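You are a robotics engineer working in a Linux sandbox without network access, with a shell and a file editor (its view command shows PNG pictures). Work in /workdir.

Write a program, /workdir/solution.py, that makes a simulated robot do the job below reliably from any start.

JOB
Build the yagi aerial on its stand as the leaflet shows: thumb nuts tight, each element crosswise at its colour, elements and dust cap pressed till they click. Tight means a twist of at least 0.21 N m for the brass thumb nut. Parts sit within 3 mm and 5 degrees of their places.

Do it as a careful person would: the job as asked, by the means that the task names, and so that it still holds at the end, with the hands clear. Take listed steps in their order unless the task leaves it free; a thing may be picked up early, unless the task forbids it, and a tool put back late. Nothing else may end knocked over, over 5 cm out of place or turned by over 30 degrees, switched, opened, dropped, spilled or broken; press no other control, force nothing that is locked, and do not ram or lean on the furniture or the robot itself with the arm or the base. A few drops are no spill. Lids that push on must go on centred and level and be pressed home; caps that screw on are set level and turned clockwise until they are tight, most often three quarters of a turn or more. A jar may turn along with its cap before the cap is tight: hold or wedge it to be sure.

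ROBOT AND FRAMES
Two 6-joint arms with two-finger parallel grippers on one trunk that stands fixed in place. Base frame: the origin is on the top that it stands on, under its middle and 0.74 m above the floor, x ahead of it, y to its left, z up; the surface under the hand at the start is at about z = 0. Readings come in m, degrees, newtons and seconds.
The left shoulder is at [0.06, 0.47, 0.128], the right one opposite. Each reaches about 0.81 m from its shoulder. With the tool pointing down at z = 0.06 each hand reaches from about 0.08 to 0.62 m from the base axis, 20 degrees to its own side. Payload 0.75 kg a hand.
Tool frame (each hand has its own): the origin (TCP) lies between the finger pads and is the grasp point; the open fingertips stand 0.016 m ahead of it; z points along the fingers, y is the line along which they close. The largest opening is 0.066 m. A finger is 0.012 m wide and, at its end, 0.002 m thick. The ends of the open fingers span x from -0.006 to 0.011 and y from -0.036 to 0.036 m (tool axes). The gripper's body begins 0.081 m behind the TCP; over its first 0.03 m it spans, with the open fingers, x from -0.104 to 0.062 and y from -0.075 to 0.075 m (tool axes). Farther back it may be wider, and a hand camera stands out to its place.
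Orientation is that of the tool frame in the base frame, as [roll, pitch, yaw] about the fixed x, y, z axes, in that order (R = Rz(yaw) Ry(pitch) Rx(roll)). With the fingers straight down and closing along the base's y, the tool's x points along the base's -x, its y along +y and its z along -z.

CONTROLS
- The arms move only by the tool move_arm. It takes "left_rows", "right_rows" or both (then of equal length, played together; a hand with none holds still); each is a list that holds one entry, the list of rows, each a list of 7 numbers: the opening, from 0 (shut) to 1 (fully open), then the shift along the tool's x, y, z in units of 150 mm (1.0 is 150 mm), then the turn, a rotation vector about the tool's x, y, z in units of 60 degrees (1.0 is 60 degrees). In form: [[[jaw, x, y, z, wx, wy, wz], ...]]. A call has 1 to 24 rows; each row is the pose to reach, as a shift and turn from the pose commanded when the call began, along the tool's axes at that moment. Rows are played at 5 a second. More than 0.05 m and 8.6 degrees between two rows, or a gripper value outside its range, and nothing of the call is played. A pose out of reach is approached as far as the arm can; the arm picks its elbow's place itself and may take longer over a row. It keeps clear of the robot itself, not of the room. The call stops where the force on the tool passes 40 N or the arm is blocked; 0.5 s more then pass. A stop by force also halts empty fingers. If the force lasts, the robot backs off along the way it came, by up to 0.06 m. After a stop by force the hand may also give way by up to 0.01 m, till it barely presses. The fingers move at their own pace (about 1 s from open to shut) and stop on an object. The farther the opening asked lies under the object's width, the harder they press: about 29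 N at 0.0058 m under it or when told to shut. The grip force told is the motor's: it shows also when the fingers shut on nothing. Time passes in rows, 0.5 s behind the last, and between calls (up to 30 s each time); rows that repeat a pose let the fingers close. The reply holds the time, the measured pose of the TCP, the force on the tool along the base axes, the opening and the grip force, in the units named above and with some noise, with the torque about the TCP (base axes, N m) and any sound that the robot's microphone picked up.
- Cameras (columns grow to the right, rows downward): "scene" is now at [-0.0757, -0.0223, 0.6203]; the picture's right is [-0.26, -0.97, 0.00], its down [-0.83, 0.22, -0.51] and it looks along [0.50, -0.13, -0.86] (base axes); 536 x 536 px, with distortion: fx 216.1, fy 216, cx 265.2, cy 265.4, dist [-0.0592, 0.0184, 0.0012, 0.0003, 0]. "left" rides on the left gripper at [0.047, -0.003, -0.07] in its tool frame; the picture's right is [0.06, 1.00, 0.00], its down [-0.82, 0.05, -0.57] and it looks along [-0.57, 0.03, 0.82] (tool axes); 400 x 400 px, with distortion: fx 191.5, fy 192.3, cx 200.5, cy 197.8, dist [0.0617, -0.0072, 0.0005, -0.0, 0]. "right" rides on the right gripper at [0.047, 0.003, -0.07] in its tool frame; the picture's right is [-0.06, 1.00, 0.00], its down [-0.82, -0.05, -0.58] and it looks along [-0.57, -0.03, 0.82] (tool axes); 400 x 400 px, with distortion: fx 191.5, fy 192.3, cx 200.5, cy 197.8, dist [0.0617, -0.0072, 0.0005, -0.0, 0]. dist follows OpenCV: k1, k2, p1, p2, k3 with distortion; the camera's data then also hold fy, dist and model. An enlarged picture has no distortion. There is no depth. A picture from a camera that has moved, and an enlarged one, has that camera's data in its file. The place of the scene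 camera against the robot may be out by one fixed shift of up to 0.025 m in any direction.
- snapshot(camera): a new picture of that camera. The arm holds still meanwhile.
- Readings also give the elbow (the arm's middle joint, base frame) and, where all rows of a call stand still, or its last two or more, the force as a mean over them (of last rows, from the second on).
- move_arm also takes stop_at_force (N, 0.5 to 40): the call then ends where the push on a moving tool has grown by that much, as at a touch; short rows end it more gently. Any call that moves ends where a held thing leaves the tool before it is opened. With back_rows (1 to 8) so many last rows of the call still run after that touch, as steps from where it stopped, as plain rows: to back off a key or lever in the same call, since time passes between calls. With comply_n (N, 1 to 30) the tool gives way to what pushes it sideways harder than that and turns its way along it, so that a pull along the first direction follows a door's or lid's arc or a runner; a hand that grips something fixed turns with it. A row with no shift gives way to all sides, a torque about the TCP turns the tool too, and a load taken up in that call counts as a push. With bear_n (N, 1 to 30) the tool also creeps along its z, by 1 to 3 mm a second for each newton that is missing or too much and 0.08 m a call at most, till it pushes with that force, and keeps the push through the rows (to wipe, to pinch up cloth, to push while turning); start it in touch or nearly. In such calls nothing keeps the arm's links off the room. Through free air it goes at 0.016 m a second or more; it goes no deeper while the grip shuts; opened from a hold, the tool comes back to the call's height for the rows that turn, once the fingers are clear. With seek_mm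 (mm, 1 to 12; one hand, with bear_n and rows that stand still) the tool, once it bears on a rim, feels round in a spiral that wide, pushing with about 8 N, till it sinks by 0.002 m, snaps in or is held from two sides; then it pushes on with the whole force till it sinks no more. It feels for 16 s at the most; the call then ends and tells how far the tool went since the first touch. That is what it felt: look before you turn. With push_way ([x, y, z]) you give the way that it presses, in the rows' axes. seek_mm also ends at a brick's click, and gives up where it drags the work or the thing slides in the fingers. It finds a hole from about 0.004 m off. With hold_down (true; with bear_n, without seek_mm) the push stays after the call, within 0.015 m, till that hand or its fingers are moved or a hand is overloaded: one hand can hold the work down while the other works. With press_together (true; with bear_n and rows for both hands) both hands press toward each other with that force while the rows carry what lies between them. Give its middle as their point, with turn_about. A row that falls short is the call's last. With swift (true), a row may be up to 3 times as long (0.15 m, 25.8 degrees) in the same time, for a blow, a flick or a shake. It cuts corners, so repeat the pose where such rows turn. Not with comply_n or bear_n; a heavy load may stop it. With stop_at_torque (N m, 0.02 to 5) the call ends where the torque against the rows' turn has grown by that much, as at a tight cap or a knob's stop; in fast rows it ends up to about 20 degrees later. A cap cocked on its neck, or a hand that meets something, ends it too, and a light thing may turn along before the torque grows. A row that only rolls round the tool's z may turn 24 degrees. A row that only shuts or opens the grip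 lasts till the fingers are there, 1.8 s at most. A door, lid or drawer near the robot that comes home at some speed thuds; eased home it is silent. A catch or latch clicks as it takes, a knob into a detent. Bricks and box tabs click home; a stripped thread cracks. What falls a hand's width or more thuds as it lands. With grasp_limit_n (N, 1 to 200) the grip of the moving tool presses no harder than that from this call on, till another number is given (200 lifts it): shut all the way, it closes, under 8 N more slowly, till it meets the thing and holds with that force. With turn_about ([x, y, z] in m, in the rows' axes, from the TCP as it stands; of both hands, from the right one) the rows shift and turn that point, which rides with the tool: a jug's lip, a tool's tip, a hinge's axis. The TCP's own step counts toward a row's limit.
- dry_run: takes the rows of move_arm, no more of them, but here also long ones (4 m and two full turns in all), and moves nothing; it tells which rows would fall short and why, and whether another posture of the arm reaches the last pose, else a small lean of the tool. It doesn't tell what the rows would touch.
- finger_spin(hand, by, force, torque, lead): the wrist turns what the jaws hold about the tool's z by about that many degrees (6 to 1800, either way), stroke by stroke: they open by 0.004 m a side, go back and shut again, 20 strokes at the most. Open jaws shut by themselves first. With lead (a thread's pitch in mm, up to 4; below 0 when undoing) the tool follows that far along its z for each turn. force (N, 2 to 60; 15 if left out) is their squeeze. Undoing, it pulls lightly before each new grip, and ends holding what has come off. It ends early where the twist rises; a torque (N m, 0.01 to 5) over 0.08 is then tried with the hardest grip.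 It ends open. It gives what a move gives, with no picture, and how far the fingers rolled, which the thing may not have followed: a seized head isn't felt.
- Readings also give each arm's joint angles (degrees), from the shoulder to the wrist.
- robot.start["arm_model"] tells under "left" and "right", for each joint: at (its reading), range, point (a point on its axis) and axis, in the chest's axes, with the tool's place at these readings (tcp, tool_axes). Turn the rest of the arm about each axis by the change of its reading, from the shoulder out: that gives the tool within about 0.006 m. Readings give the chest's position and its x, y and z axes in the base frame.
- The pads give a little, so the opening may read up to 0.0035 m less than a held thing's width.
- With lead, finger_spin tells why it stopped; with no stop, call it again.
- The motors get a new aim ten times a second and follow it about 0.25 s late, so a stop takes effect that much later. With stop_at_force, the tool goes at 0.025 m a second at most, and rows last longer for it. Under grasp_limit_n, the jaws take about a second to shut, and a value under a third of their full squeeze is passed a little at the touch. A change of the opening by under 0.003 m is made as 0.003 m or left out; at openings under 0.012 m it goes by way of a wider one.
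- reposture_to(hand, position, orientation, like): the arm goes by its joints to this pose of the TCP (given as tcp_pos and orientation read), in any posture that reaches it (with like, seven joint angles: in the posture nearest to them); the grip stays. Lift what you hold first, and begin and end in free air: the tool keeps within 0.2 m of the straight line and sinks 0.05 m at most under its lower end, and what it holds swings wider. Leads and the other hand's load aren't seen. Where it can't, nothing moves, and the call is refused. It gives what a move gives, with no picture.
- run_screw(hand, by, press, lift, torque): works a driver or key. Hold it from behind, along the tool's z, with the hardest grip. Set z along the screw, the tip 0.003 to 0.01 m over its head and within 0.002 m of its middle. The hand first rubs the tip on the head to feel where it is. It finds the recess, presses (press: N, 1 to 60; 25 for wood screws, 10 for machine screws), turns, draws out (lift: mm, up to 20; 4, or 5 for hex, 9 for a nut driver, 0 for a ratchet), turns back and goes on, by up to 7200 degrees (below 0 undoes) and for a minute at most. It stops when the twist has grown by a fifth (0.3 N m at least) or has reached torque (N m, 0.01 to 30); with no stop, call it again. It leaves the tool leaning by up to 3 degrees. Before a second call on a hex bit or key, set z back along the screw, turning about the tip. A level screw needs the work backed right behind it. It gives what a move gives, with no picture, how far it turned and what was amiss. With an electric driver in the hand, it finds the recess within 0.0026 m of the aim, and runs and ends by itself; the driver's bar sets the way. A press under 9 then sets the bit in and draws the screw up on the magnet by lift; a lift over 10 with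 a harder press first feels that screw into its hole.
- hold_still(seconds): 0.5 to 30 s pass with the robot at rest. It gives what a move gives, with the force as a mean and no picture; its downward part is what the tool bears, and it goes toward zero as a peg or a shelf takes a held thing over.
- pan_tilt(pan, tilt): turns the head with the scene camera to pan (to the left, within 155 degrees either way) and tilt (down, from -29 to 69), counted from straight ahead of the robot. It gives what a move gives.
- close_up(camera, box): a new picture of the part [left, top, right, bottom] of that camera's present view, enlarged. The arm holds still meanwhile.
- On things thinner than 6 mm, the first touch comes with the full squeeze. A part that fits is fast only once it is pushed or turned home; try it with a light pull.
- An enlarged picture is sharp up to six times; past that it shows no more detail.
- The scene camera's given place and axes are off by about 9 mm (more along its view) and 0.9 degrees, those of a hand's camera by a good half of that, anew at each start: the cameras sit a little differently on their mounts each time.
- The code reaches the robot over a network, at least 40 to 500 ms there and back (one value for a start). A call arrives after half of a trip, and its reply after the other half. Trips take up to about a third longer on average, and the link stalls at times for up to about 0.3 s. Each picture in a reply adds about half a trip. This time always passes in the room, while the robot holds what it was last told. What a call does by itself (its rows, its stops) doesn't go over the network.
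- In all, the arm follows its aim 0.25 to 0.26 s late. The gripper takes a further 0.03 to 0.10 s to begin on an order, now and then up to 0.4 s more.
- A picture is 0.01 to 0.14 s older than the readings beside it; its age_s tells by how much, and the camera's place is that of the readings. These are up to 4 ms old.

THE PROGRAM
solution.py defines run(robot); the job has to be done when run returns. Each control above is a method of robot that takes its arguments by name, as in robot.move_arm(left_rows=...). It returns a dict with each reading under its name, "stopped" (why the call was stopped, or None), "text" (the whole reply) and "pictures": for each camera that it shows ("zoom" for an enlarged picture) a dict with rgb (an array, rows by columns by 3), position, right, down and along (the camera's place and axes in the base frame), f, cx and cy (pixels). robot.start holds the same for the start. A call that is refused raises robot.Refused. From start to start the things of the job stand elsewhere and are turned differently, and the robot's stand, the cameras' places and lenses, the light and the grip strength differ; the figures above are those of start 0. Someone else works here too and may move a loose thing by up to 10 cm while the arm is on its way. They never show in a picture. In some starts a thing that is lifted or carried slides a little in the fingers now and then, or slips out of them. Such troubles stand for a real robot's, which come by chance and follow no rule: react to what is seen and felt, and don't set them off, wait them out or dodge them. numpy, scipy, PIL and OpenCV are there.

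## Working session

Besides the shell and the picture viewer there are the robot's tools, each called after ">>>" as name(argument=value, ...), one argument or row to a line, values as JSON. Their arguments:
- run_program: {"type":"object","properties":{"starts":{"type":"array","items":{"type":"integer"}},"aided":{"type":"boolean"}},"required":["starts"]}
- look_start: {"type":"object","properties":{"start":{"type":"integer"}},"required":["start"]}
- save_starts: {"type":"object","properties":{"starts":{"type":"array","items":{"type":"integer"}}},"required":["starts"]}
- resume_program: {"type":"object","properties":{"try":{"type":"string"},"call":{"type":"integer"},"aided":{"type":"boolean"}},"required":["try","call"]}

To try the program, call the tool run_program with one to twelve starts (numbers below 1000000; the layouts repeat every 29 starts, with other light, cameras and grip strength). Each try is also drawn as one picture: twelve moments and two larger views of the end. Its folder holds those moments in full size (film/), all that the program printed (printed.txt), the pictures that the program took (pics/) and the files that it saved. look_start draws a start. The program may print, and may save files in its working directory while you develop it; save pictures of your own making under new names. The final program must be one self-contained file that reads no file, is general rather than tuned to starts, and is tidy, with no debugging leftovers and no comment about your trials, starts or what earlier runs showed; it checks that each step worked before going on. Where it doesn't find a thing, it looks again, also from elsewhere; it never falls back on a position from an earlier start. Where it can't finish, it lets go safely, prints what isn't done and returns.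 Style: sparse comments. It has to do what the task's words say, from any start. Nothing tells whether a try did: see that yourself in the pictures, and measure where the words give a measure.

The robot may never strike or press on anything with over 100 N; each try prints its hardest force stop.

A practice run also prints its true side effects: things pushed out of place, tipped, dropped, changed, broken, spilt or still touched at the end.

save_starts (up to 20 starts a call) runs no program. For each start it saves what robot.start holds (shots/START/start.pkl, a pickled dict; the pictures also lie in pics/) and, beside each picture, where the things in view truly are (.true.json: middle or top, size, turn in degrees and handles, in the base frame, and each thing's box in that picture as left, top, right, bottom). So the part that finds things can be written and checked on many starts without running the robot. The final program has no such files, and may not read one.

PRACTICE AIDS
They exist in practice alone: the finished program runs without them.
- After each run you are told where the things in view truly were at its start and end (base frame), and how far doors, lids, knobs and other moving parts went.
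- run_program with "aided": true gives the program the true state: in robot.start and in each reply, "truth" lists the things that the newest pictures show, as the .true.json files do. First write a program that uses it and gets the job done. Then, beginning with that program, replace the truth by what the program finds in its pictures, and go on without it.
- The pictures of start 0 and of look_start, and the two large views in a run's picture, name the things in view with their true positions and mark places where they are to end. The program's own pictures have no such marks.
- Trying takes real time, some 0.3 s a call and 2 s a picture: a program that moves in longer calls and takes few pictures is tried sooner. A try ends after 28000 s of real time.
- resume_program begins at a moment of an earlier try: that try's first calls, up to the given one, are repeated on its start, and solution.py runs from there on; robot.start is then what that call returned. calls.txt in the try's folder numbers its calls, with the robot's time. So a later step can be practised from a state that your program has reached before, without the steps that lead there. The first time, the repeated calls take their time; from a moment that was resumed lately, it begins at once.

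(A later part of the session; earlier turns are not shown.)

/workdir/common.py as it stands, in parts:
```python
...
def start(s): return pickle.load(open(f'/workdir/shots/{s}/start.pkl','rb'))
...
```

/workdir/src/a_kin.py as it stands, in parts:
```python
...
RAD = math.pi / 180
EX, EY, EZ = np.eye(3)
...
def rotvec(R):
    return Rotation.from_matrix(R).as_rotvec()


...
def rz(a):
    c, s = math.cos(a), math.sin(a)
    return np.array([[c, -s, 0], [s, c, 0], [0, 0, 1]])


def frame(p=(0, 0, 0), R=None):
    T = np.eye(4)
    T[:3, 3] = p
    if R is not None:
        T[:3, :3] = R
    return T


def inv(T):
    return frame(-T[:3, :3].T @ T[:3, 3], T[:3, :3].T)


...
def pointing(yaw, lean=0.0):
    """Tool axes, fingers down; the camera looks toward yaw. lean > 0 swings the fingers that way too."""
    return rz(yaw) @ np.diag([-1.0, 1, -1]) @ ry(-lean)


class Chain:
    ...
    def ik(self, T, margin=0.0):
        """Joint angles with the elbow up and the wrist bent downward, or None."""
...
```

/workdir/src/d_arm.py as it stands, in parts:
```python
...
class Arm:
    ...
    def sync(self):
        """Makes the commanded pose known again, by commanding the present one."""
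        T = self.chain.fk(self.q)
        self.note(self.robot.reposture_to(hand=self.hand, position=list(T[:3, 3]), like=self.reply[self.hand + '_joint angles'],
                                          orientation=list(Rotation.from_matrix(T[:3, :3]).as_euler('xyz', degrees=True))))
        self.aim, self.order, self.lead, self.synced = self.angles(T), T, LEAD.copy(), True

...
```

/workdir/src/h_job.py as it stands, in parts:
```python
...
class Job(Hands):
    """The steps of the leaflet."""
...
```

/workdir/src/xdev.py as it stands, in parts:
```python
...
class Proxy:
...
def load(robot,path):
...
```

```bash
cd /workdir; cat src/c_parts.py src/xdev.py src/x5.py res.sh lg.sh dev.py
```

```text
MM = 0.001
STUDS = (0.0, 0.055)
SOCKETS = 0.1 + 0.03 * np.arange(13)
ORDER = ['black', 'white'] + ['red'] * 3 + ['yellow'] * 4 + ['blue'] * 4
SEAT = 0.06
PEG = 0.012


def mm(*values):
    return np.array(values, float) * MM


def pegged(thick, wide, high, round_=0.6, peg=12.0):
    """A body on a square peg. Origin under the body, z toward the head, y along the rod."""
    s = Shape(1.3 * MM)
    s.box(mm(-thick / 2, -wide / 2, 0), mm(thick / 2, wide / 2, high), round_ * MM)
    s.box(mm(-4, -4, 1.1 - peg), mm(4, 4, 0), top=False, bottom=False)
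    for k in range(4):
        n, u = rz(k * math.pi / 2)[:, :2].T
        slope, neck, tip = unit(n - EZ), mm(0, 0, 1.1 - peg), mm(0, 0, -peg)
        s.edge((n - u) * 4 * MM + neck, (n + u) * 4 * MM + neck, n, slope, count=4)
        s.edge((n - u) * 2.9 * MM + tip, (n + u) * 2.9 * MM + tip, -EZ, slope, count=4)
    return s


def element_shape(span, wide=18, high=21, level=5, peg=12, r=1.5):
    s = pegged(12, wide, high, 1.4, peg)
    for side in (-1, 1):
        s.rod(mm(0, side * wide / 2, level), mm(0, side * span / 2, level), r * MM, (False, True), count=16, weight=0.6)
    return s


def dipole_shape():
    s = pegged(16, 24, 21, 1.4)
    s.rod(mm(0, 0, 21), mm(0, 0, 30), 4.9 * MM, (False, True), count=16)
    for side in (-1, 1):
        arc = [mm(0, side * (24.6 + 4.5 * math.sin(a)), 9.2 + 4.5 * math.cos(a)) for a in np.linspace(0, math.pi, 5)]
        wire = [mm(0, side * 12, 13.7), *arc, mm(0, side * 12, 4.7)]
        for a, b in zip(wire, wire[1:]):
            s.rod(a, b, MM, (False, False), weight=0.7)
    return s


def nut_shape(r=15.0, high=15.0, hole=4.35, low=5.4, knurl=15.0, collar=9.0):
    """Origin in the middle of the underside."""
    s = Shape(1.5 * MM)
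    s.rod(mm(0, 0, low), mm(0, 0, high), r * MM, (False, True), count=56)
    s.ring(mm(0, 0, low), -EZ, knurl * MM, count=56, weight=0.3)
    s.ring(mm(0, 0, high), EZ, -hole * MM, count=24, dark=True)
    s.ring(mm(0, 0, 0), -EZ, -5 * MM, count=24, weight=0.6)
    s.ring(mm(0, 0, 0), -EZ, collar * MM, count=56)
    s.rod(mm(0, 0, 0), mm(0, 0, low), collar * MM, (False, False), weight=0.3)
    return s


def cap_shape(r=8.0, high=14.0, bevel=0.8):
    s = Shape(1.0 * MM)
    s.rod(mm(0, 0, 0), mm(0, 0, high - bevel), r * MM, count=40)
    s.ring(mm(0, 0, 0), -EZ, -5.8 * MM, count=60, dark=True)
    s.ring(mm(0, 0, high), EZ, (r - bevel) * MM, lean=1.0, count=32, weight=0.6)
    s.solids.append(Solid(s.solids.pop().corners * [1, 1, high / (high - bevel)]))
    return s


def boom_shape(end=17.0, hole=4.2, deep=1.4, bore=4.4, sunk=1.2, mark=10.0, inner=6.0, skirt=12.0, first=100.0, second=55.0):
    """Origin on the top face at the outer stud hole, x toward the far end."""
    s = Shape(5 * MM)
    s.box(mm(-end, -11, -20), mm(490 - end, 11, 0), 0.5 * MM)
    s.solids = [block(mm(-end, -11, -20), mm(490 - end, 11, -1.6))]
    for x in (0, second):
        s.ring(mm(x, 0, -sunk), EZ, -bore * MM, count=20, dark=True)
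    for k in range(13):
        c = mm(first + 30 * k, 0, 0)
        for j in range(4):
            n, u = rz(j * math.pi / 2)[:, :2].T
            a, b = (c + ((n + e * u) * hole - EZ * deep) * MM for e in (-1, 1))
            s.edge(a, b, unit(EZ - n), -n, count=4, dark=-n)
        w = 0.3 if ORDER[k] == 'white' else 1.0
        for side in (-1, 1):
            s.edge(c + mm(-mark, side * inner, 0), c + mm(mark, side * inner, 0), EZ, EZ, count=4, weight=w / 2)
            for e in (-mark, mark):
                s.edge(c + mm(e, side * inner, 0), c + mm(e, side * 11, 0), EZ, EZ, count=2, weight=w)
                s.edge(c + mm(e, side * 11, 0), c + mm(e, side * 11, -skirt), side * EY, side * EY, count=3, weight=w)
    return s


@functools.lru_cache(None)
def socket_shape(slot):
    """The boom's top round one socket, in fine detail."""
    s = Shape(0.8 * MM)
    s.solids = [block(mm(-17, -11, -20), mm(473, 11, -1.9))]
    for k in range(max(slot - 1, 0), min(slot + 3, 13)):
        c, w = SOCKETS[k] * EX, 0.4 if ORDER[k] == 'white' else 1.0
        for j in range(4):
            n, u = rz(j * math.pi / 2)[:, :2].T
            s.edge(*(c + (n + e * u) * 5.6 * MM for e in (-1, 1)), EZ, EZ, count=10, dark=-n)
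            s.edge(*(c + ((n + e * u) * 4.2 - EZ * 1.4) * MM for e in (-1, 1)), unit(EZ - n), unit(EZ - n), count=8, dark=-n)
        for side in (-1, 1):
            s.edge(c + mm(-10.1, side * 6.15, 0), c + mm(10.1, side * 6.15, 0), EZ, EZ, count=10, weight=w / 2)
            for e in (-10.1, 10.1):
                s.edge(c + mm(e, side * 6.15, 0), c + mm(e, side * 10.3, 0), EZ, EZ, count=5, weight=w)
    return s


def stand_shape(wide=34.5, near=-26.3, far=483.0, thick=8.2, b0=-18.4, b1=75.8, bw=17.6, r0=379.2, r1=408.3, stud=72.3, sr=3.5,
                bolt1=108.4, bolt2=453.8, bolty=24.15, second=55.0):
    """Origin on the bench under the outer stud, x toward the rest block."""
    s = Shape(5 * MM)
    s.box(mm(near, -wide, 0), mm(far, wide, thick), MM)
    s.box(mm(b0, -bw, thick), mm(b1, bw, 40), MM)
    s.box(mm(r0, -bw, thick), mm(r1, bw, 40), MM)
    s.step = 2.5 * MM
    for x in (0, second):
        s.rod(mm(x, 0, 40), mm(x, 0, stud), sr * MM, count=12, weight=1.5)
    for x in (bolt1, bolt2):
        for y in (-bolty, bolty):
            s.ring(mm(x, y, 12), EZ, 4.6 * MM, count=12)
            s.solids.append(block(mm(x - 4.5, y - 4.5, thick), mm(x + 4.5, y + 4.5, 11.5)))
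    return s


def box_shape(length, width, height):
    s = Shape(5 * MM)
    s.box([-length / 2, -width / 2, 0], [length / 2, width / 2, height], MM)
    return s


def finger_shape(width):
    """Outline of the fingertips as the hand's camera sees it."""
    s = Shape(1.0 * MM)
    for side in (-1, 1):
        def at(x, y, z):
            return (mm(x, y, z) + EY * width / 2) * [1, side, 1]
        near, far, outer = at(8.2, 0.3, 16), at(-1.8, 0.3, 16), at(8.2, 2.3, 16)
        s.edge(near, far, -side * EY, -side * EY, count=10, dark=side * EY)
        s.edge(far, far + 0.35 * (at(-25.6, 6.9, -54) - far), -side * EY, -side * EY, count=20, dark=side * EY)
        s.edge(outer, outer + 0.35 * (at(20.2, 25.9, -40) - outer), EX, EX, count=20, dark=-side * EY)
    return s


def finger_solids(width):
    """The two fingers at this opening, in the tool frame."""
    hull = mm([8.2, 0, 16], [-1.8, 0, 16], [8.2, 2.3, 16], [-1.8, 2.3, 16], [20, 4, -40], [20, 27, -40],
              [-27, 6, -56], [-21, 33, -56], [24, 4, -56], [24, 33, -56])
    return [Solid((hull + EY * width / 2) * [1, side, 1]) for side in (-1, 1)]


def joined(*placed):
    s = Shape(0)
    for shape, T in placed:
        t = np.array(shape.rows)
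        t[:, :3] = apply(T, t[:, :3])
        for k in (3, 6, 9, 12):
            t[:, k:k + 3] = t[:, k:k + 3] @ T[:3, :3].T
        s.rows += t.tolist()
        s.solids += [x.moved(T) for x in shape.solids]
    return s


import pickle,time,os,traceback
from PIL import Image
np.set_printoptions(precision=2,suppress=True,linewidth=170)
LOG=open('log.txt','w'); T0=time.time()
class Proxy:
    def __init__(s,robot): s.r=robot; s.n=0; s.start=robot.start; s.Refused=robot.Refused; s.truth={}; s.clock=0
    def __getattr__(s,k):
        f=getattr(s.r,k)
        def g(**kw):
            r=f(**kw); s.n+=1; s.clock=r.get('clock',s.clock)
            for l in r.get('text','').split('\n'):
                if l and not l.startswith(('clock','left_','right_','chest','head pan','stops so far')) and 'joints allow' not in l and k not in('close_up','snapshot') or 'heard' in l: print('   SAY',s.n,l[:300],file=LOG,flush=True)
            return r
        return g
def debug(self,*a): print(f'[{self.robot.n}]',*[round(float(x),3) if isinstance(x,(float,np.floating)) else x for x in a],file=LOG,flush=True)
def snap(self,tag,place=None,size=90):
    self.robot.pan_tilt(pan=0,tilt=56); w=self.robot.snapshot(camera='scene')['pictures']['scene']; v=View(w,self.scene_error@camera_pose(w))
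    c=np.clip(v.project(apply(self.stand.T,mm(40,0,60)) if place is None else place)-size/2,0,536-size).astype(int).tolist()
    z=self.robot.close_up(camera='scene',box=c+[x+size for x in c])['pictures']['zoom']
    Image.fromarray(z['rgb']).save(f'snap_{self.robot.n:04d}_{tag}.png')
def save(c,name):
    arms=[{**{k:v for k,v in a.__dict__.items() if k not in('robot','chain')},'load':None if a.load is None else 'boom' if a.load is c.boom else c.parts.index(a.load)} for a in c.arms]
    th=lambda t:None if t is None else dict(kind=t.kind,T=t.T,sure=t.sure,built=t.built,corners=[s.corners for s in t.shape.solids],rows=t.shape.rows if t.kind=='furniture' else None,extra={k:v for k,v in t.__dict__.items() if k in('slot','home','clicked')})
    extra={k:v for k,v in c.__dict__.items() if k not in('robot','arms','body','furniture','parts','stand','boom') and isinstance(v,(int,float,list,dict,np.ndarray,bool))}
    try: pickle.dumps(extra)
    except Exception: extra=dict(scene_error=c.scene_error)
    pickle.dump(dict(n=c.robot.n,start=c.robot.start,arms=arms,furniture=[th(t) for t in c.furniture],parts=[th(t) for t in c.parts],stand=th(c.stand),boom=th(c.boom),extra=extra),open(f'ck_{name}.pkl','wb'))
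    c.debug('CHECKPOINT',name,'calls',c.robot.n,'clock',c.robot.clock,'real',round(time.time()-T0),'cpu',round(time.process_time()))
def load(robot,path):
    d=pickle.load(open(path,'rb')); robot.start=d['start']; robot.n=d['n']; c=Job(robot)
    for a,s in zip(c.arms,d['arms']): a.__dict__.update(s)
    def th(x):
        if x is None: return None
        sh=None
        if x['kind']=='furniture': sh=Shape(0); sh.solids=[Solid(k) for k in x['corners']]; sh.rows=x['rows']
        t=Thing(x['kind'],x['T'],sh,x['sure']); t.built=x['built']; t.__dict__.update(x.get('extra',{})); return t
    c.furniture=[th(x) for x in d['furniture']]; c.parts=[th(x) for x in d['parts']]; c.stand=th(d['stand']); c.boom=th(d['boom']); c.__dict__.update(d['extra'])
    for a in c.arms: a.load=c.boom if a.load=='boom' else None if a.load is None else c.parts[a.load]
    return c
Cell.debug=debug; Cell.snap=snap
def trace():
    f=Arm.follow
    def g(self,path,learn=True,**o):
        q0=self.q.copy(); a0=self.aim.copy(); r=f(self,path,learn,**o)
        print('      want',(path[-1]-q0)/RAD,'aim+',(self.aim-a0)/RAD,'got',(self.q-q0)/RAD,'lag',(self.aim-self.q)/RAD,'miss',between(self.pose(path[-1]),self.pose())[:3]*1e3,len(path),file=LOG,flush=True); return r
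    Arm.follow=g

def go(c,first=0,last=99):
    steps=c.steps()
    for k,(name,step) in list(enumerate(steps))[first:last]:
        c.debug('STEP',k,name)
        try: why=c.attempt(step)
        except Exception:
            print(traceback.format_exc(),file=LOG,flush=True); print('CRASH',k,traceback.format_exc()[-300:]); save(c,'crash'); return
        if why:
            c.debug('FAILED',k,why); print('FAILED',k,why); save(c,'fail'); return
        save(c,f's{k}')
    c.debug('DONE'); print('DONE')
def run(robot):
    go(Job(Proxy(robot)))
#!/bin/bash
# res.sh RUN CKPT FIRST [LAST]: build a program that resumes from a checkpoint
cd /workdir; echo "def run(robot):
    go(load(Proxy(robot),'/workdir/runs/$1/ck_$2.pkl'),$3,${4:-99})" > src/x6.py; ./build.sh x6; grep "CHECKPOINT $2 " runs/$1/log.txt
#!/bin/bash
# lg.sh RUN [pattern]: condensed log
cd /workdir; sed 's/stopped in row//; s/; the commanded pose is now the measured one//; s/the torque grew by the amount asked/TQ/' runs/$1/log.txt | grep -E "${2:-TROUBLE|FAILED|DONE|Trace|Error|restage|wrench|left the|passed its}" | cut -c1-${3:-170}
from common import *
import os,time
for f in sorted(os.path.basename(p)[:-3] for p in glob.glob('/workdir/src/[a-m]_*.py')): exec(open(f'/workdir/src/{f}.py').read())
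def draw(view,items,scale=2,covers=()):
    im=cv2.resize(view.rgb,None,fx=scale,fy=scale,interpolation=cv2.INTER_CUBIC)
    for shape,T in items:
        t=Trace(view,shape,T,covers)
        for uv,a in zip(t.uv,t.along):
            p=(uv+.5)*scale-.5
            cv2.line(im,tuple(((p-a*2)*16).astype(int)),tuple(((p+a*2)*16).astype(int)),(255,0,255),1,cv2.LINE_AA,4)
    return im
def fit_dims(items,builder,D,names,rounds=(6,4,3),prior=None,sig=1.5):
    """items: list of [view,T,extraD]"""
    import inspect
    D={**{k:p.default for k,p in inspect.signature(builder).parameters.items() if k in names},**D}
    for reach in rounds:
        tr=[]
        for it in items:
            sh=builder(**{**D,**it[2]}); it[1]=fit_shape([it[0]],sh,it[1],doubt(.03,4) if prior is None else prior,reaches=(reach,)).T
            t=Trace(it[0],sh,it[1]); t.search(reach); tr.append(t)
        n=len(names); N=n+6*len(items)
        H=np.zeros((N,N)); g=np.zeros(N)
        for k,(it,t) in enumerate(zip(items,tr)):
            miss,w,J=t.misses(it[1],reach*.4); eye=apply(inv(it[1]),it[0].eye)
            Jd=np.zeros((len(miss),n))
            for j,nm in enumerate(names):
                P,_,_,_,idx=builder(**{**D,**it[2],nm:D[nm]+1e-3}).seen(eye)
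                m={i:p for i,p in zip(idx,P)}; P2=np.array([m.get(i,p) for i,p in zip(t.index,t.P)])
                dd=(P2-t.P)/1e-3; dd[np.linalg.norm(dd,axis=1)>.005]=0
                Jd[:,j]=((dd@it[1][:3,:3].T)*J[:,:3]).sum(1)
            F=np.zeros((len(miss),N)); F[:,:n]=Jd; F[:,n+6*k:n+6*k+6]=J
            H+=(F*w[:,None]).T@F; g+=F.T@(w*miss)
            H[n+6*k:n+6*k+6,n+6*k:n+6*k+6]+=doubt(.03,4)
        H[:n,:n]+=np.eye(n)/sig**2
        x=np.linalg.solve(H,g)
        for j,nm in enumerate(names): D[nm]+=x[j]
        for k,it in enumerate(items): it[1]=nudged(it[1],x[n+6*k:n+6*k+6])
    sd=np.sqrt(np.diag(np.linalg.inv(H)))
    print({nm:(round(float(D[nm]),2),round(float(sd[j]),2)) for j,nm in enumerate(names)})
    return D
class Rb: pass
def ckpt(path):
    exec(open('/workdir/src/xdev.py').read().replace("open('log.txt','w')","__import__('sys').stdout"),globals())
    r=Rb(); return load(r,path)
def handview(c,arm,path,held=False):
    p=loadpic(path); q=arm.chain.ik(camera_pose(p)@inv(arm.nominal_eye))
    return View(p,arm.mount() if held else arm.pose(q)@arm.mount()),q
```

```bash
cd /workdir; cat src/e_see.py
```

```text
SHAPES = dict(black=element_shape(66), white=dipole_shape(), red=element_shape(54), yellow=element_shape(51),
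              blue=element_shape(48), nut=nut_shape(), cap=cap_shape(), boom=boom_shape(), stand=stand_shape())
COLOUR = dict(nut='yellow', cap='orange')
PAINT = dict(COLOUR, white='dipole')
STOCK = dict(black=1, white=1, red=3, yellow=4, blue=4, nut=2, cap=1)
BENCH = (0.0, 0.66, 0.75)


def rests(kind):
    """The pitches at which a part can lie: first as it should, then a quarter turn further each."""
    return np.array([0, 1, 2] if kind in COLOUR else [1] if kind == 'white' else [1, 2]) * math.pi / 2


def underside(kind, turns):
    return ry(-rests(kind)[turns]) @ -EZ


def tumbled(kind, T):
    """By how many quarter turns a part lies wrong."""
    return min(range(len(rests(kind))), key=lambda turns: T[2, :3] @ underside(kind, turns))


def lowest(shape, T):
    return (shape.points @ T[2, :3]).min() + T[2, 3]


def resting(kind, p, yaw, turns=0):
    """A part lying on the level of p, the middle of its body over p."""
    T = frame(p, rz(yaw) @ ry(rests(kind)[turns])) @ frame(-SHAPES[kind].solids[0].corners.mean(0))
    return shifted(T, EZ * (p[2] - lowest(SHAPES[kind], T)))


class Plan:
    """Masks of several views, laid on one level and seen from above."""

    def __init__(self, views, names, level, centre, size, step, hidden=()):
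        self.centre, self.step, self.half, self.level = np.array(centre), step, round(size / step / 2), level
        n = (np.arange(2 * self.half + 1) - self.half) * step
        P = np.dstack([*np.meshgrid(centre[0] + n, centre[1] + n), np.full((len(n),) * 2, level)])
        self.layers = np.zeros(P.shape[:2] + (len(names),), np.float32)
        free = (P[..., 0] > BENCH[0]) & (P[..., 0] < BENCH[1] + 0.1) & (abs(P[..., 1]) < BENCH[2])
        for view in views:
            uv = view.project(P)
            fresh = free & view.inside(uv)
            masks = np.dstack([view.paint[name] for name in names]) * ~view.shadow(hidden, 2)[..., None]
            self.layers[fresh] = view.sample(uv, masks).reshape(self.layers.shape)[fresh]
            free &= ~fresh

    def sweep(self, score, angles, count=1, apart=0.03):
        """The flat poses at which score(band) peaks; band gives a layer's mean over a rectangle (mm) of that pose."""
        found, size = [], self.layers.shape[:2]
        for angle in angles:
            turned = cv2.warpAffine(self.layers, cv2.getRotationMatrix2D((self.half, self.half), angle, 1), size).reshape(self.layers.shape)

            def band(layer, x0, x1, y0, y1):
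                box = [max(1, round(v * MM / self.step)) | 1 for v in (x1 - x0, y1 - y0)]
                shift = [-round(v * MM / self.step / 2) for v in (y0 + y1, x0 + x1)]
                return np.roll(cv2.blur(np.ascontiguousarray(turned[..., layer]), box), shift, (0, 1))
            scores = score(band)
            for _ in range(count):
                _, value, _, at = cv2.minMaxLoc(scores)
                cv2.circle(scores, at, round(apart / self.step), -9, -1)
                R = rz(angle * RAD)
                found.append((value, frame([*(self.centre + R[:2, :2] @ (np.array(at) - self.half) * self.step), self.level], R)))
        kept = []
        for value, T in sorted(found, key=lambda f: -f[0]):
            if all(np.linalg.norm(T[:2, 3] - U[:2, 3]) > apart for _, U in kept):
                kept.append((value, T))
        return kept[:count]

    def patches(self, layer, least):
        """The outlines of the layer's patches of at least this area."""
        mask = cv2.morphologyEx((self.layers[..., layer] > 0.5).astype(np.uint8), cv2.MORPH_OPEN, np.ones((3, 3)))
        outlines = cv2.findContours(mask, cv2.RETR_EXTERNAL, cv2.CHAIN_APPROX_NONE)[0]
        return [((c[:, 0] - self.half) * self.step + self.centre).astype(np.float32)
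                for c in outlines if cv2.contourArea(c) * self.step ** 2 > least]


def fit_long(views, shape, guesses, prior, reach=14):
    """Fits a long part that may reach over several views."""
    middle = np.mean(shape.solids[0].corners, 0)
    view = min(views, key=lambda v: np.linalg.norm(v.project(apply(guesses[0], middle)) - v.w / 2))
    fit = best_fit(view, shape, guesses, reach, prior, reaches=(8, 5, 3))
    return fit_shape(views, shape, fit.T, prior, reaches=(5, 3))


def find_stand(views, hidden):
    plan = Plan(views, ['dark'], 0.008, (0.3, 0), 1.5, 0.003, hidden)
    value, T = plan.sweep(lambda band: band(0, -255, 255, -33, 33) - 0.4 * (band(0, -255, 255, 45, 60) + band(0, -255, 255, -60, -45)),
                          np.arange(0, 180, 1.5))[0]
    if value < 0.4:
        return None
    eye = views[0].eye
    guesses = [frame(eye + (T[:3, 3] - eye) * (1 + rise / eye[2]), T[:3, :3] @ rz(turn)) @ frame(mm(-228, 0, -8))
               for turn in (0, math.pi) for rise in np.arange(-0.045, 0.046, 0.009)]
    fit = fit_long(views, SHAPES['stand'], guesses, doubt(0.03, (0.8, 0.8, 3)), 20)
    return fit.T if fit.score > 0.35 else None


def marks_match(views, T):
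    """How well the coloured marks of a boom at T, and the bare metal beside them, show in the views."""
    spots = np.array([[x, y, 0] for x in np.r_[SOCKETS, 0.49] for y in (-0.0085, 0.0085)])
    hits = []
    for view in views:
        uv = view.project(apply(T, spots))
        for colour in ('red', 'yellow', 'blue'):
            wanted = np.repeat([kind == colour for kind in ORDER + [None]], 2)
            hits.append((view.sample(uv, view.paint[colour]) * np.where(wanted, 1, -1))[view.inside(uv)].sum())
    return sum(hits)


def find_boom(views, hidden):
    plan = Plan(views, ['red', 'yellow', 'blue'], 0.02, (0.3, 0), 1.5, 0.003, hidden)

    def score(band):
        runs = [band(0, -80, 0, -12, 12), band(1, 10, 120, -12, 12), band(2, 130, 240, -12, 12)]
        return sum(runs) + 2 * np.minimum.reduce(runs)
    value, T = plan.sweep(score, np.arange(0, 360, 2))[0]
    if value < 0.5:
        return None
    fits = [fit_long(views, SHAPES['boom'], [T @ frame(mm(x, 0, 0), rz(a * RAD)) @ frame(mm(-230, 0, 0)) for a in (-1.5, 0, 1.5)],
                     doubt((0.02, 0.02, 0.004), (1, 1, 3)), 10) for x in (-20, 0, 20)]
    return max(fits, key=lambda fit: fit.score + 0.02 * marks_match(views, fit.T)).T


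def find_furniture(views, hidden):
    """The leaflet, the cartons and the wooden blocks, as (shape, pose)."""
    found = []
    plan = Plan(views, ['white'], 0.0, (0.3, 0), 1.5, 0.003, hidden)
    for outline in plan.patches(0, 0.012):
        hull = cv2.approxPolyDP(cv2.convexHull(outline), 0.008, True)[:, 0].astype(float)
        sides = [pair for pair in zip(hull, np.roll(hull, 1, 0)) if np.linalg.norm(pair[0] - pair[1]) > 0.2]
        a, b = sorted(min(sides or [hull[:2]], key=lambda pair: pair[0][0] + pair[1][0]), key=lambda p: p[1])
        shape, half = Shape(0), max(np.linalg.norm(b - a), 0.42) / 2 + 0.004
        shape.solids = [Solid([[x, y, z] for x, z in ((-0.004, 0), (0.2, 0), (0.08, 0.27), (0.11, 0.27)) for y in (-half, half)])]
        found.append((shape, frame([*(a + b) / 2, 0], rz(heading(b - a) - math.pi / 2))))
    plan = Plan(views, ['wood'], 0.015, (0.3, 0), 1.36, 0.002, hidden)
    for outline in plan.patches(0, 0.004):
        centre, size, angle = cv2.minAreaRect(outline)
        T = frame([*centre, 0], rz((angle + (90 if size[0] < size[1] else 0)) * RAD))
        if outline[:, 0].max() > BENCH[1] + 0.08:
            shape = Shape(0)
            shape.solids = [block([outline[:, 0].min() + 0.005, outline[:, 1].min(), 0], [0.9, outline[:, 1].max(), 0.11])]
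            found.append((shape, np.eye(4)))
        else:
            shapes = [box_shape(length, 0.06, 0.02) for length in (0.192, 0.224)]
            fit, shape = max(((fit_long(views, s, [T], doubt((0.01, 0.01, 0.003), (1, 1, 3))), s) for s in shapes), key=lambda f: f[0].score)
            found.append((shape, frame([*fit.T[:2, 3], 0], rz(heading(fit.T[:, 0])))))
    return found


def blobs(view, hidden):
    """Patches of the parts' colours that are about a part's size, as (colour, place)."""
    found, free = [], ~view.shadow(hidden, 2)
    for colour, least in (('white', 200), ('red', 70), ('yellow', 110), ('blue', 70), ('orange', 70)):
        mask = (view.paint[colour] * free).astype(np.uint8)
        thin = view.pixels(0.009 if colour == 'white' else 0.004, view.on_level((view.w / 2, view.h / 2), 0))
        mask = cv2.morphologyEx(mask, cv2.MORPH_OPEN, np.ones((int(np.clip(thin, 2, 25)),) * 2))
        count, labels, stats, centres = cv2.connectedComponentsWithStats(mask)
        for k in range(1, count):
            p = view.on_level(centres[k], 0.01)
            unit_area = view.pixels(MM, p) ** 2 / max(unit(p - view.eye) @ view.pose[:3, 2], 0.3)
            area = stats[k, 4] / unit_area
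            if view.ray(centres[k])[2] < -0.2 and BENCH[0] < p[0] < BENCH[1] and abs(p[1]) < BENCH[2] and least < area < 2600:
                spots = np.argwhere(labels == k)[:, ::-1].astype(np.float32)
                pieces = 2 if area > (1300 if colour == 'yellow' else 900) else 1
                split = cv2.kmeans(spots, pieces, None, (cv2.TERM_CRITERIA_MAX_ITER, 10, 0), 2, cv2.KMEANS_PP_CENTERS)[2]
                found += [(colour, view.on_level(uv, 0.01)) for uv in split]
    return found


def dark_spots(views, centre, size, hidden):
    """Places that look like a dark body between two bright rods."""
    plan = Plan(views, ['black', 'wire'], 0.008, centre, size, 0.0015, hidden)

    def score(band):
        body = band(0, -6, 6, -6, 6)
        rods = [np.minimum(band(1, -2, 2, a, a + 18) * 2.5, 1) for a in (13, -31)]
        return body * (1.2 + 0.5 * (rods[0] + rods[1]) + 0.5 * np.minimum(*rods)) - band(0, -27, 27, -27, 27)
    return [T[:3, 3] for value, T in plan.sweep(score, np.arange(0, 180, 10), 4) if value > 0.8]


def painted(view, kind, T, covers=()):
    """The share of a part's body that shows its colour."""
    P = apply(T, SHAPES[kind].solids[0].corners)
    P = np.vstack([P.mean(0) + (P - P.mean(0)) * k for k in (0.5, 0.75)])
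    for solid in covers:
        P = P[~solid.hides(view.eye, P, 0.001)]
    uv = view.project(P)
    uv = uv[view.inside(uv)]
    return float(view.sample(uv, view.paint[COLOUR.get(kind, kind)]).mean()) if len(uv) else 0.0


def rods_show(view, T, covers):
    """How much of the black element's rod stands out brightly, on its better side."""
    shares = []
    for side in (-1, 1):
        P = apply(T, [mm(0, side * y, 4.8) for y in np.arange(13, 31, 1.5)])
        uv = view.project(P)
        normal = unit(uv[-1] - uv[0])[::-1] * [1, -1] * max(view.pixels(0.003, P[0]), 2.5)
        middle = np.max([view.sample(uv + k * normal).min(1) for k in (-0.3, 0, 0.3)], 0)
        beside = np.maximum(*(view.sample(uv + k * normal).min(1) for k in (-1.2, 1.2)))
        hidden = np.any([solid.hides(view.eye, P) for solid in covers] + [~view.inside(uv)], 0)
        shares.append(np.mean((middle > beside * 1.15 + 6) & ~hidden))
    return max(shares)


def recognise(view, colour, place, covers, floor, slack=0.005):
    """The kind and the pose of the part that shows as a patch at place; floor(p) is the height of the ground there."""
    uv, reach = view.project(place), view.pixels(slack, place)
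    scale = view.pixels(MM, place)
    reaches = tuple(int(np.clip(k * scale, low, 14)) for k, low in ((3.5, 4), (2, 3), (1.2, 3)))

    def match(kind, turns):
        shape, paint = SHAPES[kind], view.paint[PAINT.get(kind, kind)]
        middle = frame(shape.solids[0].corners.mean(0))
        height = (resting(kind, np.zeros(3), 0, turns) @ middle)[2, 3]
        p = view.on_level(uv, floor(place) + height) - height * EZ
        if kind in COLOUR and turns != 1:
            guesses, prior = [resting(kind, p, 0, turns)], doubt((0.01, 0.01, 0.003), 2)
        else:
            guesses = [resting(kind, p, a, turns) @ frame(mm(0, 0, 0 if turns else 2)) for a in np.arange(24) * 15 * RAD]
            prior = doubt((0.01, 0.01, 0.004), (2, 2, 20) if turns else (9, 9, 20))
        fit = best_fit(view, shape, guesses, reach, prior, covers, 4, reaches, paint)
        if fit.score < 0.62 and scale > 1.5 and kind in ORDER and not turns:
            guesses = [fit.T @ middle @ frame(R=rx(turn) @ rot(np.array([0, a, b]) * RAD)) @ inv(middle)
                       for turn in (0, math.pi) for a in (-22, 0, 22) for b in (-22, 0, 22)]
            fit = max(fit, best_fit(view, shape, guesses, reach, prior, covers, 4, reaches, paint), key=lambda f: f.score)
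        fit.score *= 0.5 + 0.5 * min(1, painted(view, kind, fit.T, covers) / 0.7)
        if kind == 'black':
            fit.score *= min(1, 0.4 + rods_show(view, fit.T, covers))
        fit.shown = fit.count / max(1, len(shape.seen(apply(inv(fit.T), view.eye))[0]))
        return fit.score + (0, -0.05, 0.06)[turns] - (turns > 0 and fit.score < 0.6), kind, fit
    kinds = [kind for kind in STOCK if COLOUR.get(kind, kind) == colour]
    results = [match(kind, 0) for kind in kinds]
    score, best, _ = max(results, key=lambda r: r[0])
    if scale > 1.2:
        results += [match(kind, turns) for kind in kinds for turns in range(1, len(rests(kind))) if score < 0.7 or kind == best and kind in COLOUR]
    return max(results, key=lambda r: r[0])[1:]
```

```bash
cd /workdir; grep -n "robot's body\|out of reach" runs/0[34]*/log.txt | cut -c1-330 | head -40; python3 -c "
import pickle
d=pickle.load(open('shots/0/start.pkl','rb')); print(d['arm_model']['right'])"
```

```text
runs/034_start1/log.txt:132:   SAY 747 right hand out of reach, approached as far as the arm can: row 1 (row 1: the arm can't take that pose from this posture; short by 0.0 m and 3.0 degrees)
runs/039_start0/log.txt:94:   SAY 656 right hand out of reach, approached as far as the arm can: row 1 (row 1: the arm can't take that pose from this posture; short by 0.0 m and 3.0 degrees)
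runs/039_start0/log.txt:122:   SAY 710 right hand out of reach, approached as far as the arm can: row 1 (row 1: the arm can't take that pose from this posture; short by 0.0 m and 5.0 degrees)
runs/039_start0/log.txt:150:   SAY 752 right hand out of reach, approached as far as the arm can: row 1 (row 1: the arm can't take that pose from this posture; short by 0.0 m and 4.0 degrees)
runs/040_start10/log.txt:258:[585] TROUBLE a pose is out of reach
runs/040_start11/log.txt:194:   SAY 509 right hand out of reach, approached as far as the arm can: row 1 (row 1: the arm can't take that pose from this posture; short by 0.0 m and 3.0 degrees)
runs/040_start11/log.txt:430:   SAY 950 right hand out of reach, approached as far as the arm can: row 1 (row 1: the arm can't take that pose from this posture; short by 0.0 m and 4.0 degrees)
runs/040_start12/log.txt:190:   SAY 465 right hand out of reach, approached as far as the arm can: row 1 (row 1: the arm can't take that pose from this posture; short by 0.0 m and 4.0 degrees)
runs/040_start12/log.txt:222:   SAY 525 right hand out of reach, approached as far as the arm can: row 1 (row 1: the arm can't take that pose from this posture; short by 0.0 m and 5.0 degrees)
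runs/040_start12/log.txt:250:   SAY 573 right hand out of reach, approached as far as the arm can: row 1 (row 1: the arm can't take that pose from this posture; short by 0.0 m and 5.0 degrees)
runs/040_start12/log.txt:270:   SAY 600 right hand out of reach, approached as far as the arm can: row 1 (row 1: the arm can't take that pose from this posture; short by 0.0 m and 5.0 degrees)
runs/040_start12/log.txt:295:   SAY 650 right hand out of reach, approached as far as the arm can: row 17 (row 17: the arm would meet the robot's body; short by 0.005 m and 5.0 degrees)
runs/040_start12/log.txt:297:   SAY 653 right hand out of reach, approached as far as the arm can: row 3 (row 3: the arm would meet the robot's body; short by 0.006 m and 2.0 degrees)
runs/040_start12/log.txt:299:   SAY 656 right hand out of reach, approached as far as the arm can: row 1 (row 1: the arm would meet the robot's body; short by 0.006 m and 1.0 degrees)
runs/040_start12/log.txt:300:   SAY 658 right hand out of reach, approached as far as the arm can: row 1 (row 1: the arm would meet the robot's body; short by 0.012 m and 2.0 degrees)
runs/040_start12/log.txt:301:   SAY 660 right hand out of reach, approached as far as the arm can: row 1 (row 1: the arm would meet the robot's body; short by 0.013 m and 1.0 degrees)
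runs/040_start12/log.txt:302:   SAY 662 right hand out of reach, approached as far as the arm can: row 1 (row 1: the arm would meet the robot's body; short by 0.013 m and 1.0 degrees)
runs/040_start12/log.txt:303:   SAY 664 right hand out of reach, approached as far as the arm can: row 1 (row 1: the arm would meet the robot's body; short by 0.013 m and 1.0 degrees)
runs/040_start12/log.txt:307:   SAY 667 right hand out of reach, approached as far as the arm can: row 1 (row 1: the arm would meet the robot's body; short by 0.004 m and 0.0 degrees)
runs/040_start12/log.txt:309:   SAY 670 right hand out of reach, approached as far as the arm can: row 1 (row 1: the arm would meet the robot's body; short by 0.007 m and 0.0 degrees)
runs/040_start12/log.txt:310:   SAY 672 right hand out of reach, approached as far as the arm can: row 1 (row 1: the arm would meet the robot's body; short by 0.013 m and 0.0 degrees)
runs/040_start12/log.txt:311:   SAY 674 right hand out of reach, approached as far as the arm can: row 1 (row 1: the arm would meet the robot's body; short by 0.013 m and 0.0 degrees)
runs/040_start12/log.txt:315:   SAY 677 right hand out of reach, approached as far as the arm can: row 1 (row 1: the arm would meet the robot's body; short by 0.006 m and 0.0 degrees)
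runs/040_start12/log.txt:317:   SAY 680 right hand out of reach, approached as far as the arm can: row 1 (row 1: the arm would meet the robot's body; short by 0.009 m and 1.0 degrees)
runs/040_start12/log.txt:318:   SAY 682 right hand out of reach, approached as far as the arm can: row 1 (row 1: the arm would meet the robot's body; short by 0.014 m and 1.0 degrees)
runs/040_start12/log.txt:319:   SAY 684 right hand out of reach, approached as far as the arm can: row 1 (row 1: the arm would meet the robot's body; short by 0.014 m and 1.0 degrees)
runs/040_start12/log.txt:322:   SAY 685 right hand out of reach, approached as far as the arm can: row 1 (row 1: the arm would meet the robot's body; short by 0.012 m and 4.0 degrees)
runs/040_start12/log.txt:328:   SAY 688 right hand out of reach, approached as far as the arm can: row 1 (row 1: the arm would meet the robot's body; short by 0.004 m and 1.0 degrees)
runs/040_start12/log.txt:330:   SAY 691 right hand out of reach, approached as far as the arm can: row 1 (row 1: the arm would meet the robot's body; short by 0.007 m and 0.0 degrees)
runs/040_start12/log.txt:331:   SAY 693 right hand out of reach, approached as far as the arm can: row 1 (row 1: the arm would meet the robot's body; short by 0.014 m and 1.0 degrees)
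runs/040_start12/log.txt:332:   SAY 695 right hand out of reach, approached as far as the arm can: row 1 (row 1: the arm would meet the robot's body; short by 0.014 m and 1.0 degrees)
runs/040_start12/log.txt:333:   SAY 697 right hand out of reach, approached as far as the arm can: row 1 (row 1: the arm would meet the robot's body; short by 0.014 m and 1.0 degrees)
runs/040_start2/log.txt:313:   SAY 701 right hand out of reach, approached as far as the arm can: row 4 (row 4: the arm would meet the robot's body; short by 0.004 m and 0.0 degrees)
runs/040_start2/log.txt:315:   SAY 704 right hand out of reach, approached as far as the arm can: row 2 (row 2: the arm would meet the robot's body; short by 0.006 m and 0.0 degrees)
runs/040_start2/log.txt:316:   SAY 706 right hand out of reach, approached as far as the arm can: row 1 (row 1: the arm would meet the robot's body; short by 0.016 m and 1.0 degrees)
runs/040_start2/log.txt:317:   SAY 708 right hand out of reach, approached as far as the arm can: row 1 (row 1: the arm would meet the robot's body; short by 0.016 m and 1.0 degrees)
runs/040_start2/log.txt:318:   SAY 710 right hand out of reach, approached as far as the arm can: row 1 (row 1: the arm would meet the robot's body; short by 0.015 m and 1.0 degrees)
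runs/040_start2/log.txt:319:   SAY 712 right hand out of reach, approached as far as the arm can: row 1 (row 1: the arm would meet the robot's body; short by 0.016 m and 1.0 degrees)
runs/040_start2/log.txt:320:   SAY 714 right hand out of reach, approached as far as the arm can: row 1 (row 1: the arm would meet the robot's body; short by 0.015 m and 1.0 degrees)
runs/040_start2/log.txt:321:   SAY 716 right hand out of reach, approached as far as the arm can: row 1 (row 1: the arm would meet the robot's body; short by 0.005 m and 1.0 degrees)
{'at': [49.77, 4.36, 0.0, 82.02, 0.08, 94.2, 49.67], 'range': [[-175.0, 175.0], [-104.0, 70.0], [0.0, 0.0], [2.0, 178.0], [-175.0, 175.0], [-105.0, 126.0], [-175.0, 175.0]], 'point': [[0.06, -0.47, -0.048], [0.06, -0.47, 0.0], [0.06, -0.47, 0.0], [0.1131, -0.4073, 0.2946], [0.242, -0.2549, 0.3073], [0.3064, -0.1787, 0.3136], [0.3056, -0.1794, 0.2089]], 'axis': [[0.0, 0.0, 1.0], [-0.7635, 0.6458, 0.0], [0.0, 0.0, 0.0], [-0.7635, 0.6458, 0.0], [0.6445, 0.762, 0.0632], [-0.7636, 0.6457, 0.0014], [-0.0076, -0.0067, -0.9999]], 'slides': [False, False, False, False, False, False, False], 'tcp': [0.305, -0.18, 0.1139], 'tool_axes': [[-1.0, -0.0011, 0.0068], [-0.0011, 1.0, -0.0067], [-0.0068, -0.0067, -1.0]]}
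```

```bash
cd /workdir; cat > src/x7.py <<'EOF'
def run(robot):
    c=Job(Proxy(robot)); arm=c.arms[1]; arm.sync(); out=[]
    back=inv(arm.order)
    for az,z,yaw,lean in itertools.product((0,70),(0.005,0.05),range(0,360,45),(0,40)):
        Ts=[frame(arm.chain.base*[1,1,0]+rz(az*RAD)@EX*r+EZ*z,pointing((yaw+az)*RAD,lean*RAD)) for r in np.arange(0.26,0.025,-0.01)]
        Ts=[T for T in Ts if arm.chain.ik(T) is not None]
        if not Ts: continue
        rows=[[1.0,*(D[:3,3]/0.15),*(rotvec(D[:3,:3])/RAD/60)] for D in (back@T for T in Ts)]
        try: r=robot.dry_run(right_rows=[np.array(rows).tolist()])
        except robot.Refused as e: r=dict(text='REFUSED '+str(e))
        out.append((az,z,yaw,lean,Ts,{k:v for k,v in r.items() if k!='pictures'}))
    pickle.dump(out,open('out.pkl','wb'))
EOF
./build.sh x7; cat build.sh
```

```text
#!/bin/bash
cd /workdir; cat src/[a-m]_*.py src/xdev.py src/$1.py > solution.py; python3 -m py_compile solution.py
```

>>> run_program(
  starts=[0],
  aided=true,
)

```text
start 0: the program ran to its end; ended at 15 s after 55 calls; force stops 0; side effects: none; picture: runs/041_start0/film.png
truly, at the start (base frame, m): aerial boom middle [0.385, -0.097, 0.01], turned -89.0 degrees; brass thumb nut middle [0.474, 0.193, 0.008], turned -93.0 degrees; brass thumb nut middle [0.426, 0.203, 0.008], turned -92.0 degrees; black reflector middle [0.484, 0.067, 0.006], turned -162.0 degrees; white dipole middle [0.238, 0.036, 0.01], turned -174.0 degrees; red director middle [0.205, 0.267, 0.006], turned -16.0 degrees; red director middle [0.181, 0.387, 0.006], turned 6.0 degrees; red director middle [0.465, -0.242, 0.006], turned -119.0 degrees; yellow director middle [0.315, -0.092, 0.014], turned 40.0 degrees; yellow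 director middle [0.444, -0.411, 0.006], turned 19.0 degrees; yellow director middle [0.302, -0.364, 0.01], turned -81.0 degrees; blue director middle [0.412, 0.263, 0.006], turned -18.0 degrees; blue director middle [0.387, -0.618, 0.006], turned -147.0 degrees; blue director middle [0.212, -0.305, 0.006], turned -22.0 degrees; blue director middle [0.187, -0.386, 0.006], turned -155.0 degrees; orange dust cap middle [0.502, 0.264, 0.007], turned -65.0 degrees
truly, at the end (base frame, m): aerial boom middle [0.385, -0.097, 0.01], turned -89.0 degrees; brass thumb nut middle [0.474, 0.193, 0.008], turned -93.0 degrees; brass thumb nut middle [0.426, 0.203, 0.008], turned -92.0 degrees; black reflector middle [0.484, 0.067, 0.006], turned -162.0 degrees; white dipole middle [0.238, 0.036, 0.01], turned -174.0 degrees; red director middle [0.205, 0.267, 0.006], turned -16.0 degrees; red director middle [0.181, 0.387, 0.006], turned 6.0 degrees; red director middle [0.465, -0.242, 0.006], turned -119.0 degrees; yellow director middle [0.315, -0.092, 0.014], turned 40.0 degrees; yellow director middle [0.444, -0.411, 0.006], turned 19.0 degrees; yellow director middle [0.302, -0.364, 0.01], turned -81.0 degrees; blue director middle [0.412, 0.263, 0.006], turned -18.0 degrees; blue director middle [0.387, -0.618, 0.006], turned -147.0 degrees; blue director middle [0.212, -0.305, 0.006], turned -22.0 degrees; blue director middle [0.187, -0.386, 0.006], turned -155.0 degrees; orange dust cap middle [0.502, 0.264, 0.007], turned -65.0 degrees
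```

```bash
cd /workdir; python3 -c "
import pickle,numpy as np
o=pickle.load(open('runs/041_start0/out.pkl','rb'))
print(o[0][5].keys())
for az,z,yaw,lean,Ts,r in o[:8]: print(az,z,yaw,lean,len(Ts),r['text'][:700].replace('\n',' | '))
"
```

```text
dict_keys(['stopped', 'text', 'right hand would fall short', 'truth'])
0 0.005 0 0 24 right hand would fall short: row 11, 12, 13, 14, 15, 16, 17, 18, 19, 20, 21, 22, 23, 24 (row 11: the arm would meet the robot's body; short by 0.007 m and 0.0 degrees; no clear posture reaches the last pose from here)
0 0.005 45 0 24 right hand would fall short: row 10, 11, 12, 13, 14, 15, 16, 17, 18, 19, 20, 21, 22, 23, 24 (row 10: the arm would meet the robot's body; short by 0.004 m and 0.0 degrees; no clear posture reaches the last pose from here)
0 0.005 45 40 23 right hand would fall short: row 6, 7, 8, 9, 10, 11, 12, 13, 14, 15, 16, 17, 18, 19, 20, 21, 22, 23 (row 6: the arm would meet the robot's body; short by 0.004 m and 0.0 degrees; no clear posture reaches the last pose from here)
0 0.005 90 0 24 right hand would fall short: row 9, 10, 11, 12, 13, 14, 15, 16, 17, 18, 19, 20, 21, 22, 23, 24 (row 9: the arm would meet the robot's body; short by 0.006 m and 0.0 degrees; no clear posture reaches the last pose from here)
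0 0.005 90 40 24 right hand would fall short: row 9, 10, 11, 12, 13, 14, 15, 16, 17, 18, 19, 20, 21, 22, 23, 24 (row 9: the arm would meet the robot's body; short by 0.007 m and 0.0 degrees; no clear posture reaches the last pose from here)
0 0.005 135 0 24 right hand would fall short: row 10, 11, 12, 13, 14, 15, 16, 17, 18, 19, 20, 21, 22, 23, 24 (row 10: the arm would meet the robot's body; short by 0.006 m and 0.0 degrees; no clear posture reaches the last pose from here)
0 0.005 135 40 22 right hand would fall short: row 13, 14, 15, 16, 17, 18, 19, 20, 21, 22 (row 13: the arm would meet the robot's body; short by 0.006 m and 0.0 degrees; no clear posture reaches the last pose from here)
0 0.005 225 0 24 right hand would fall short: row 10, 11, 12, 13, 14, 15, 16, 17, 18, 19, 20, 21, 22, 23, 24 (row 10: the arm would meet the robot's body; short by 0.004 m and 0.0 degrees; no clear posture reaches the last pose from here)
```

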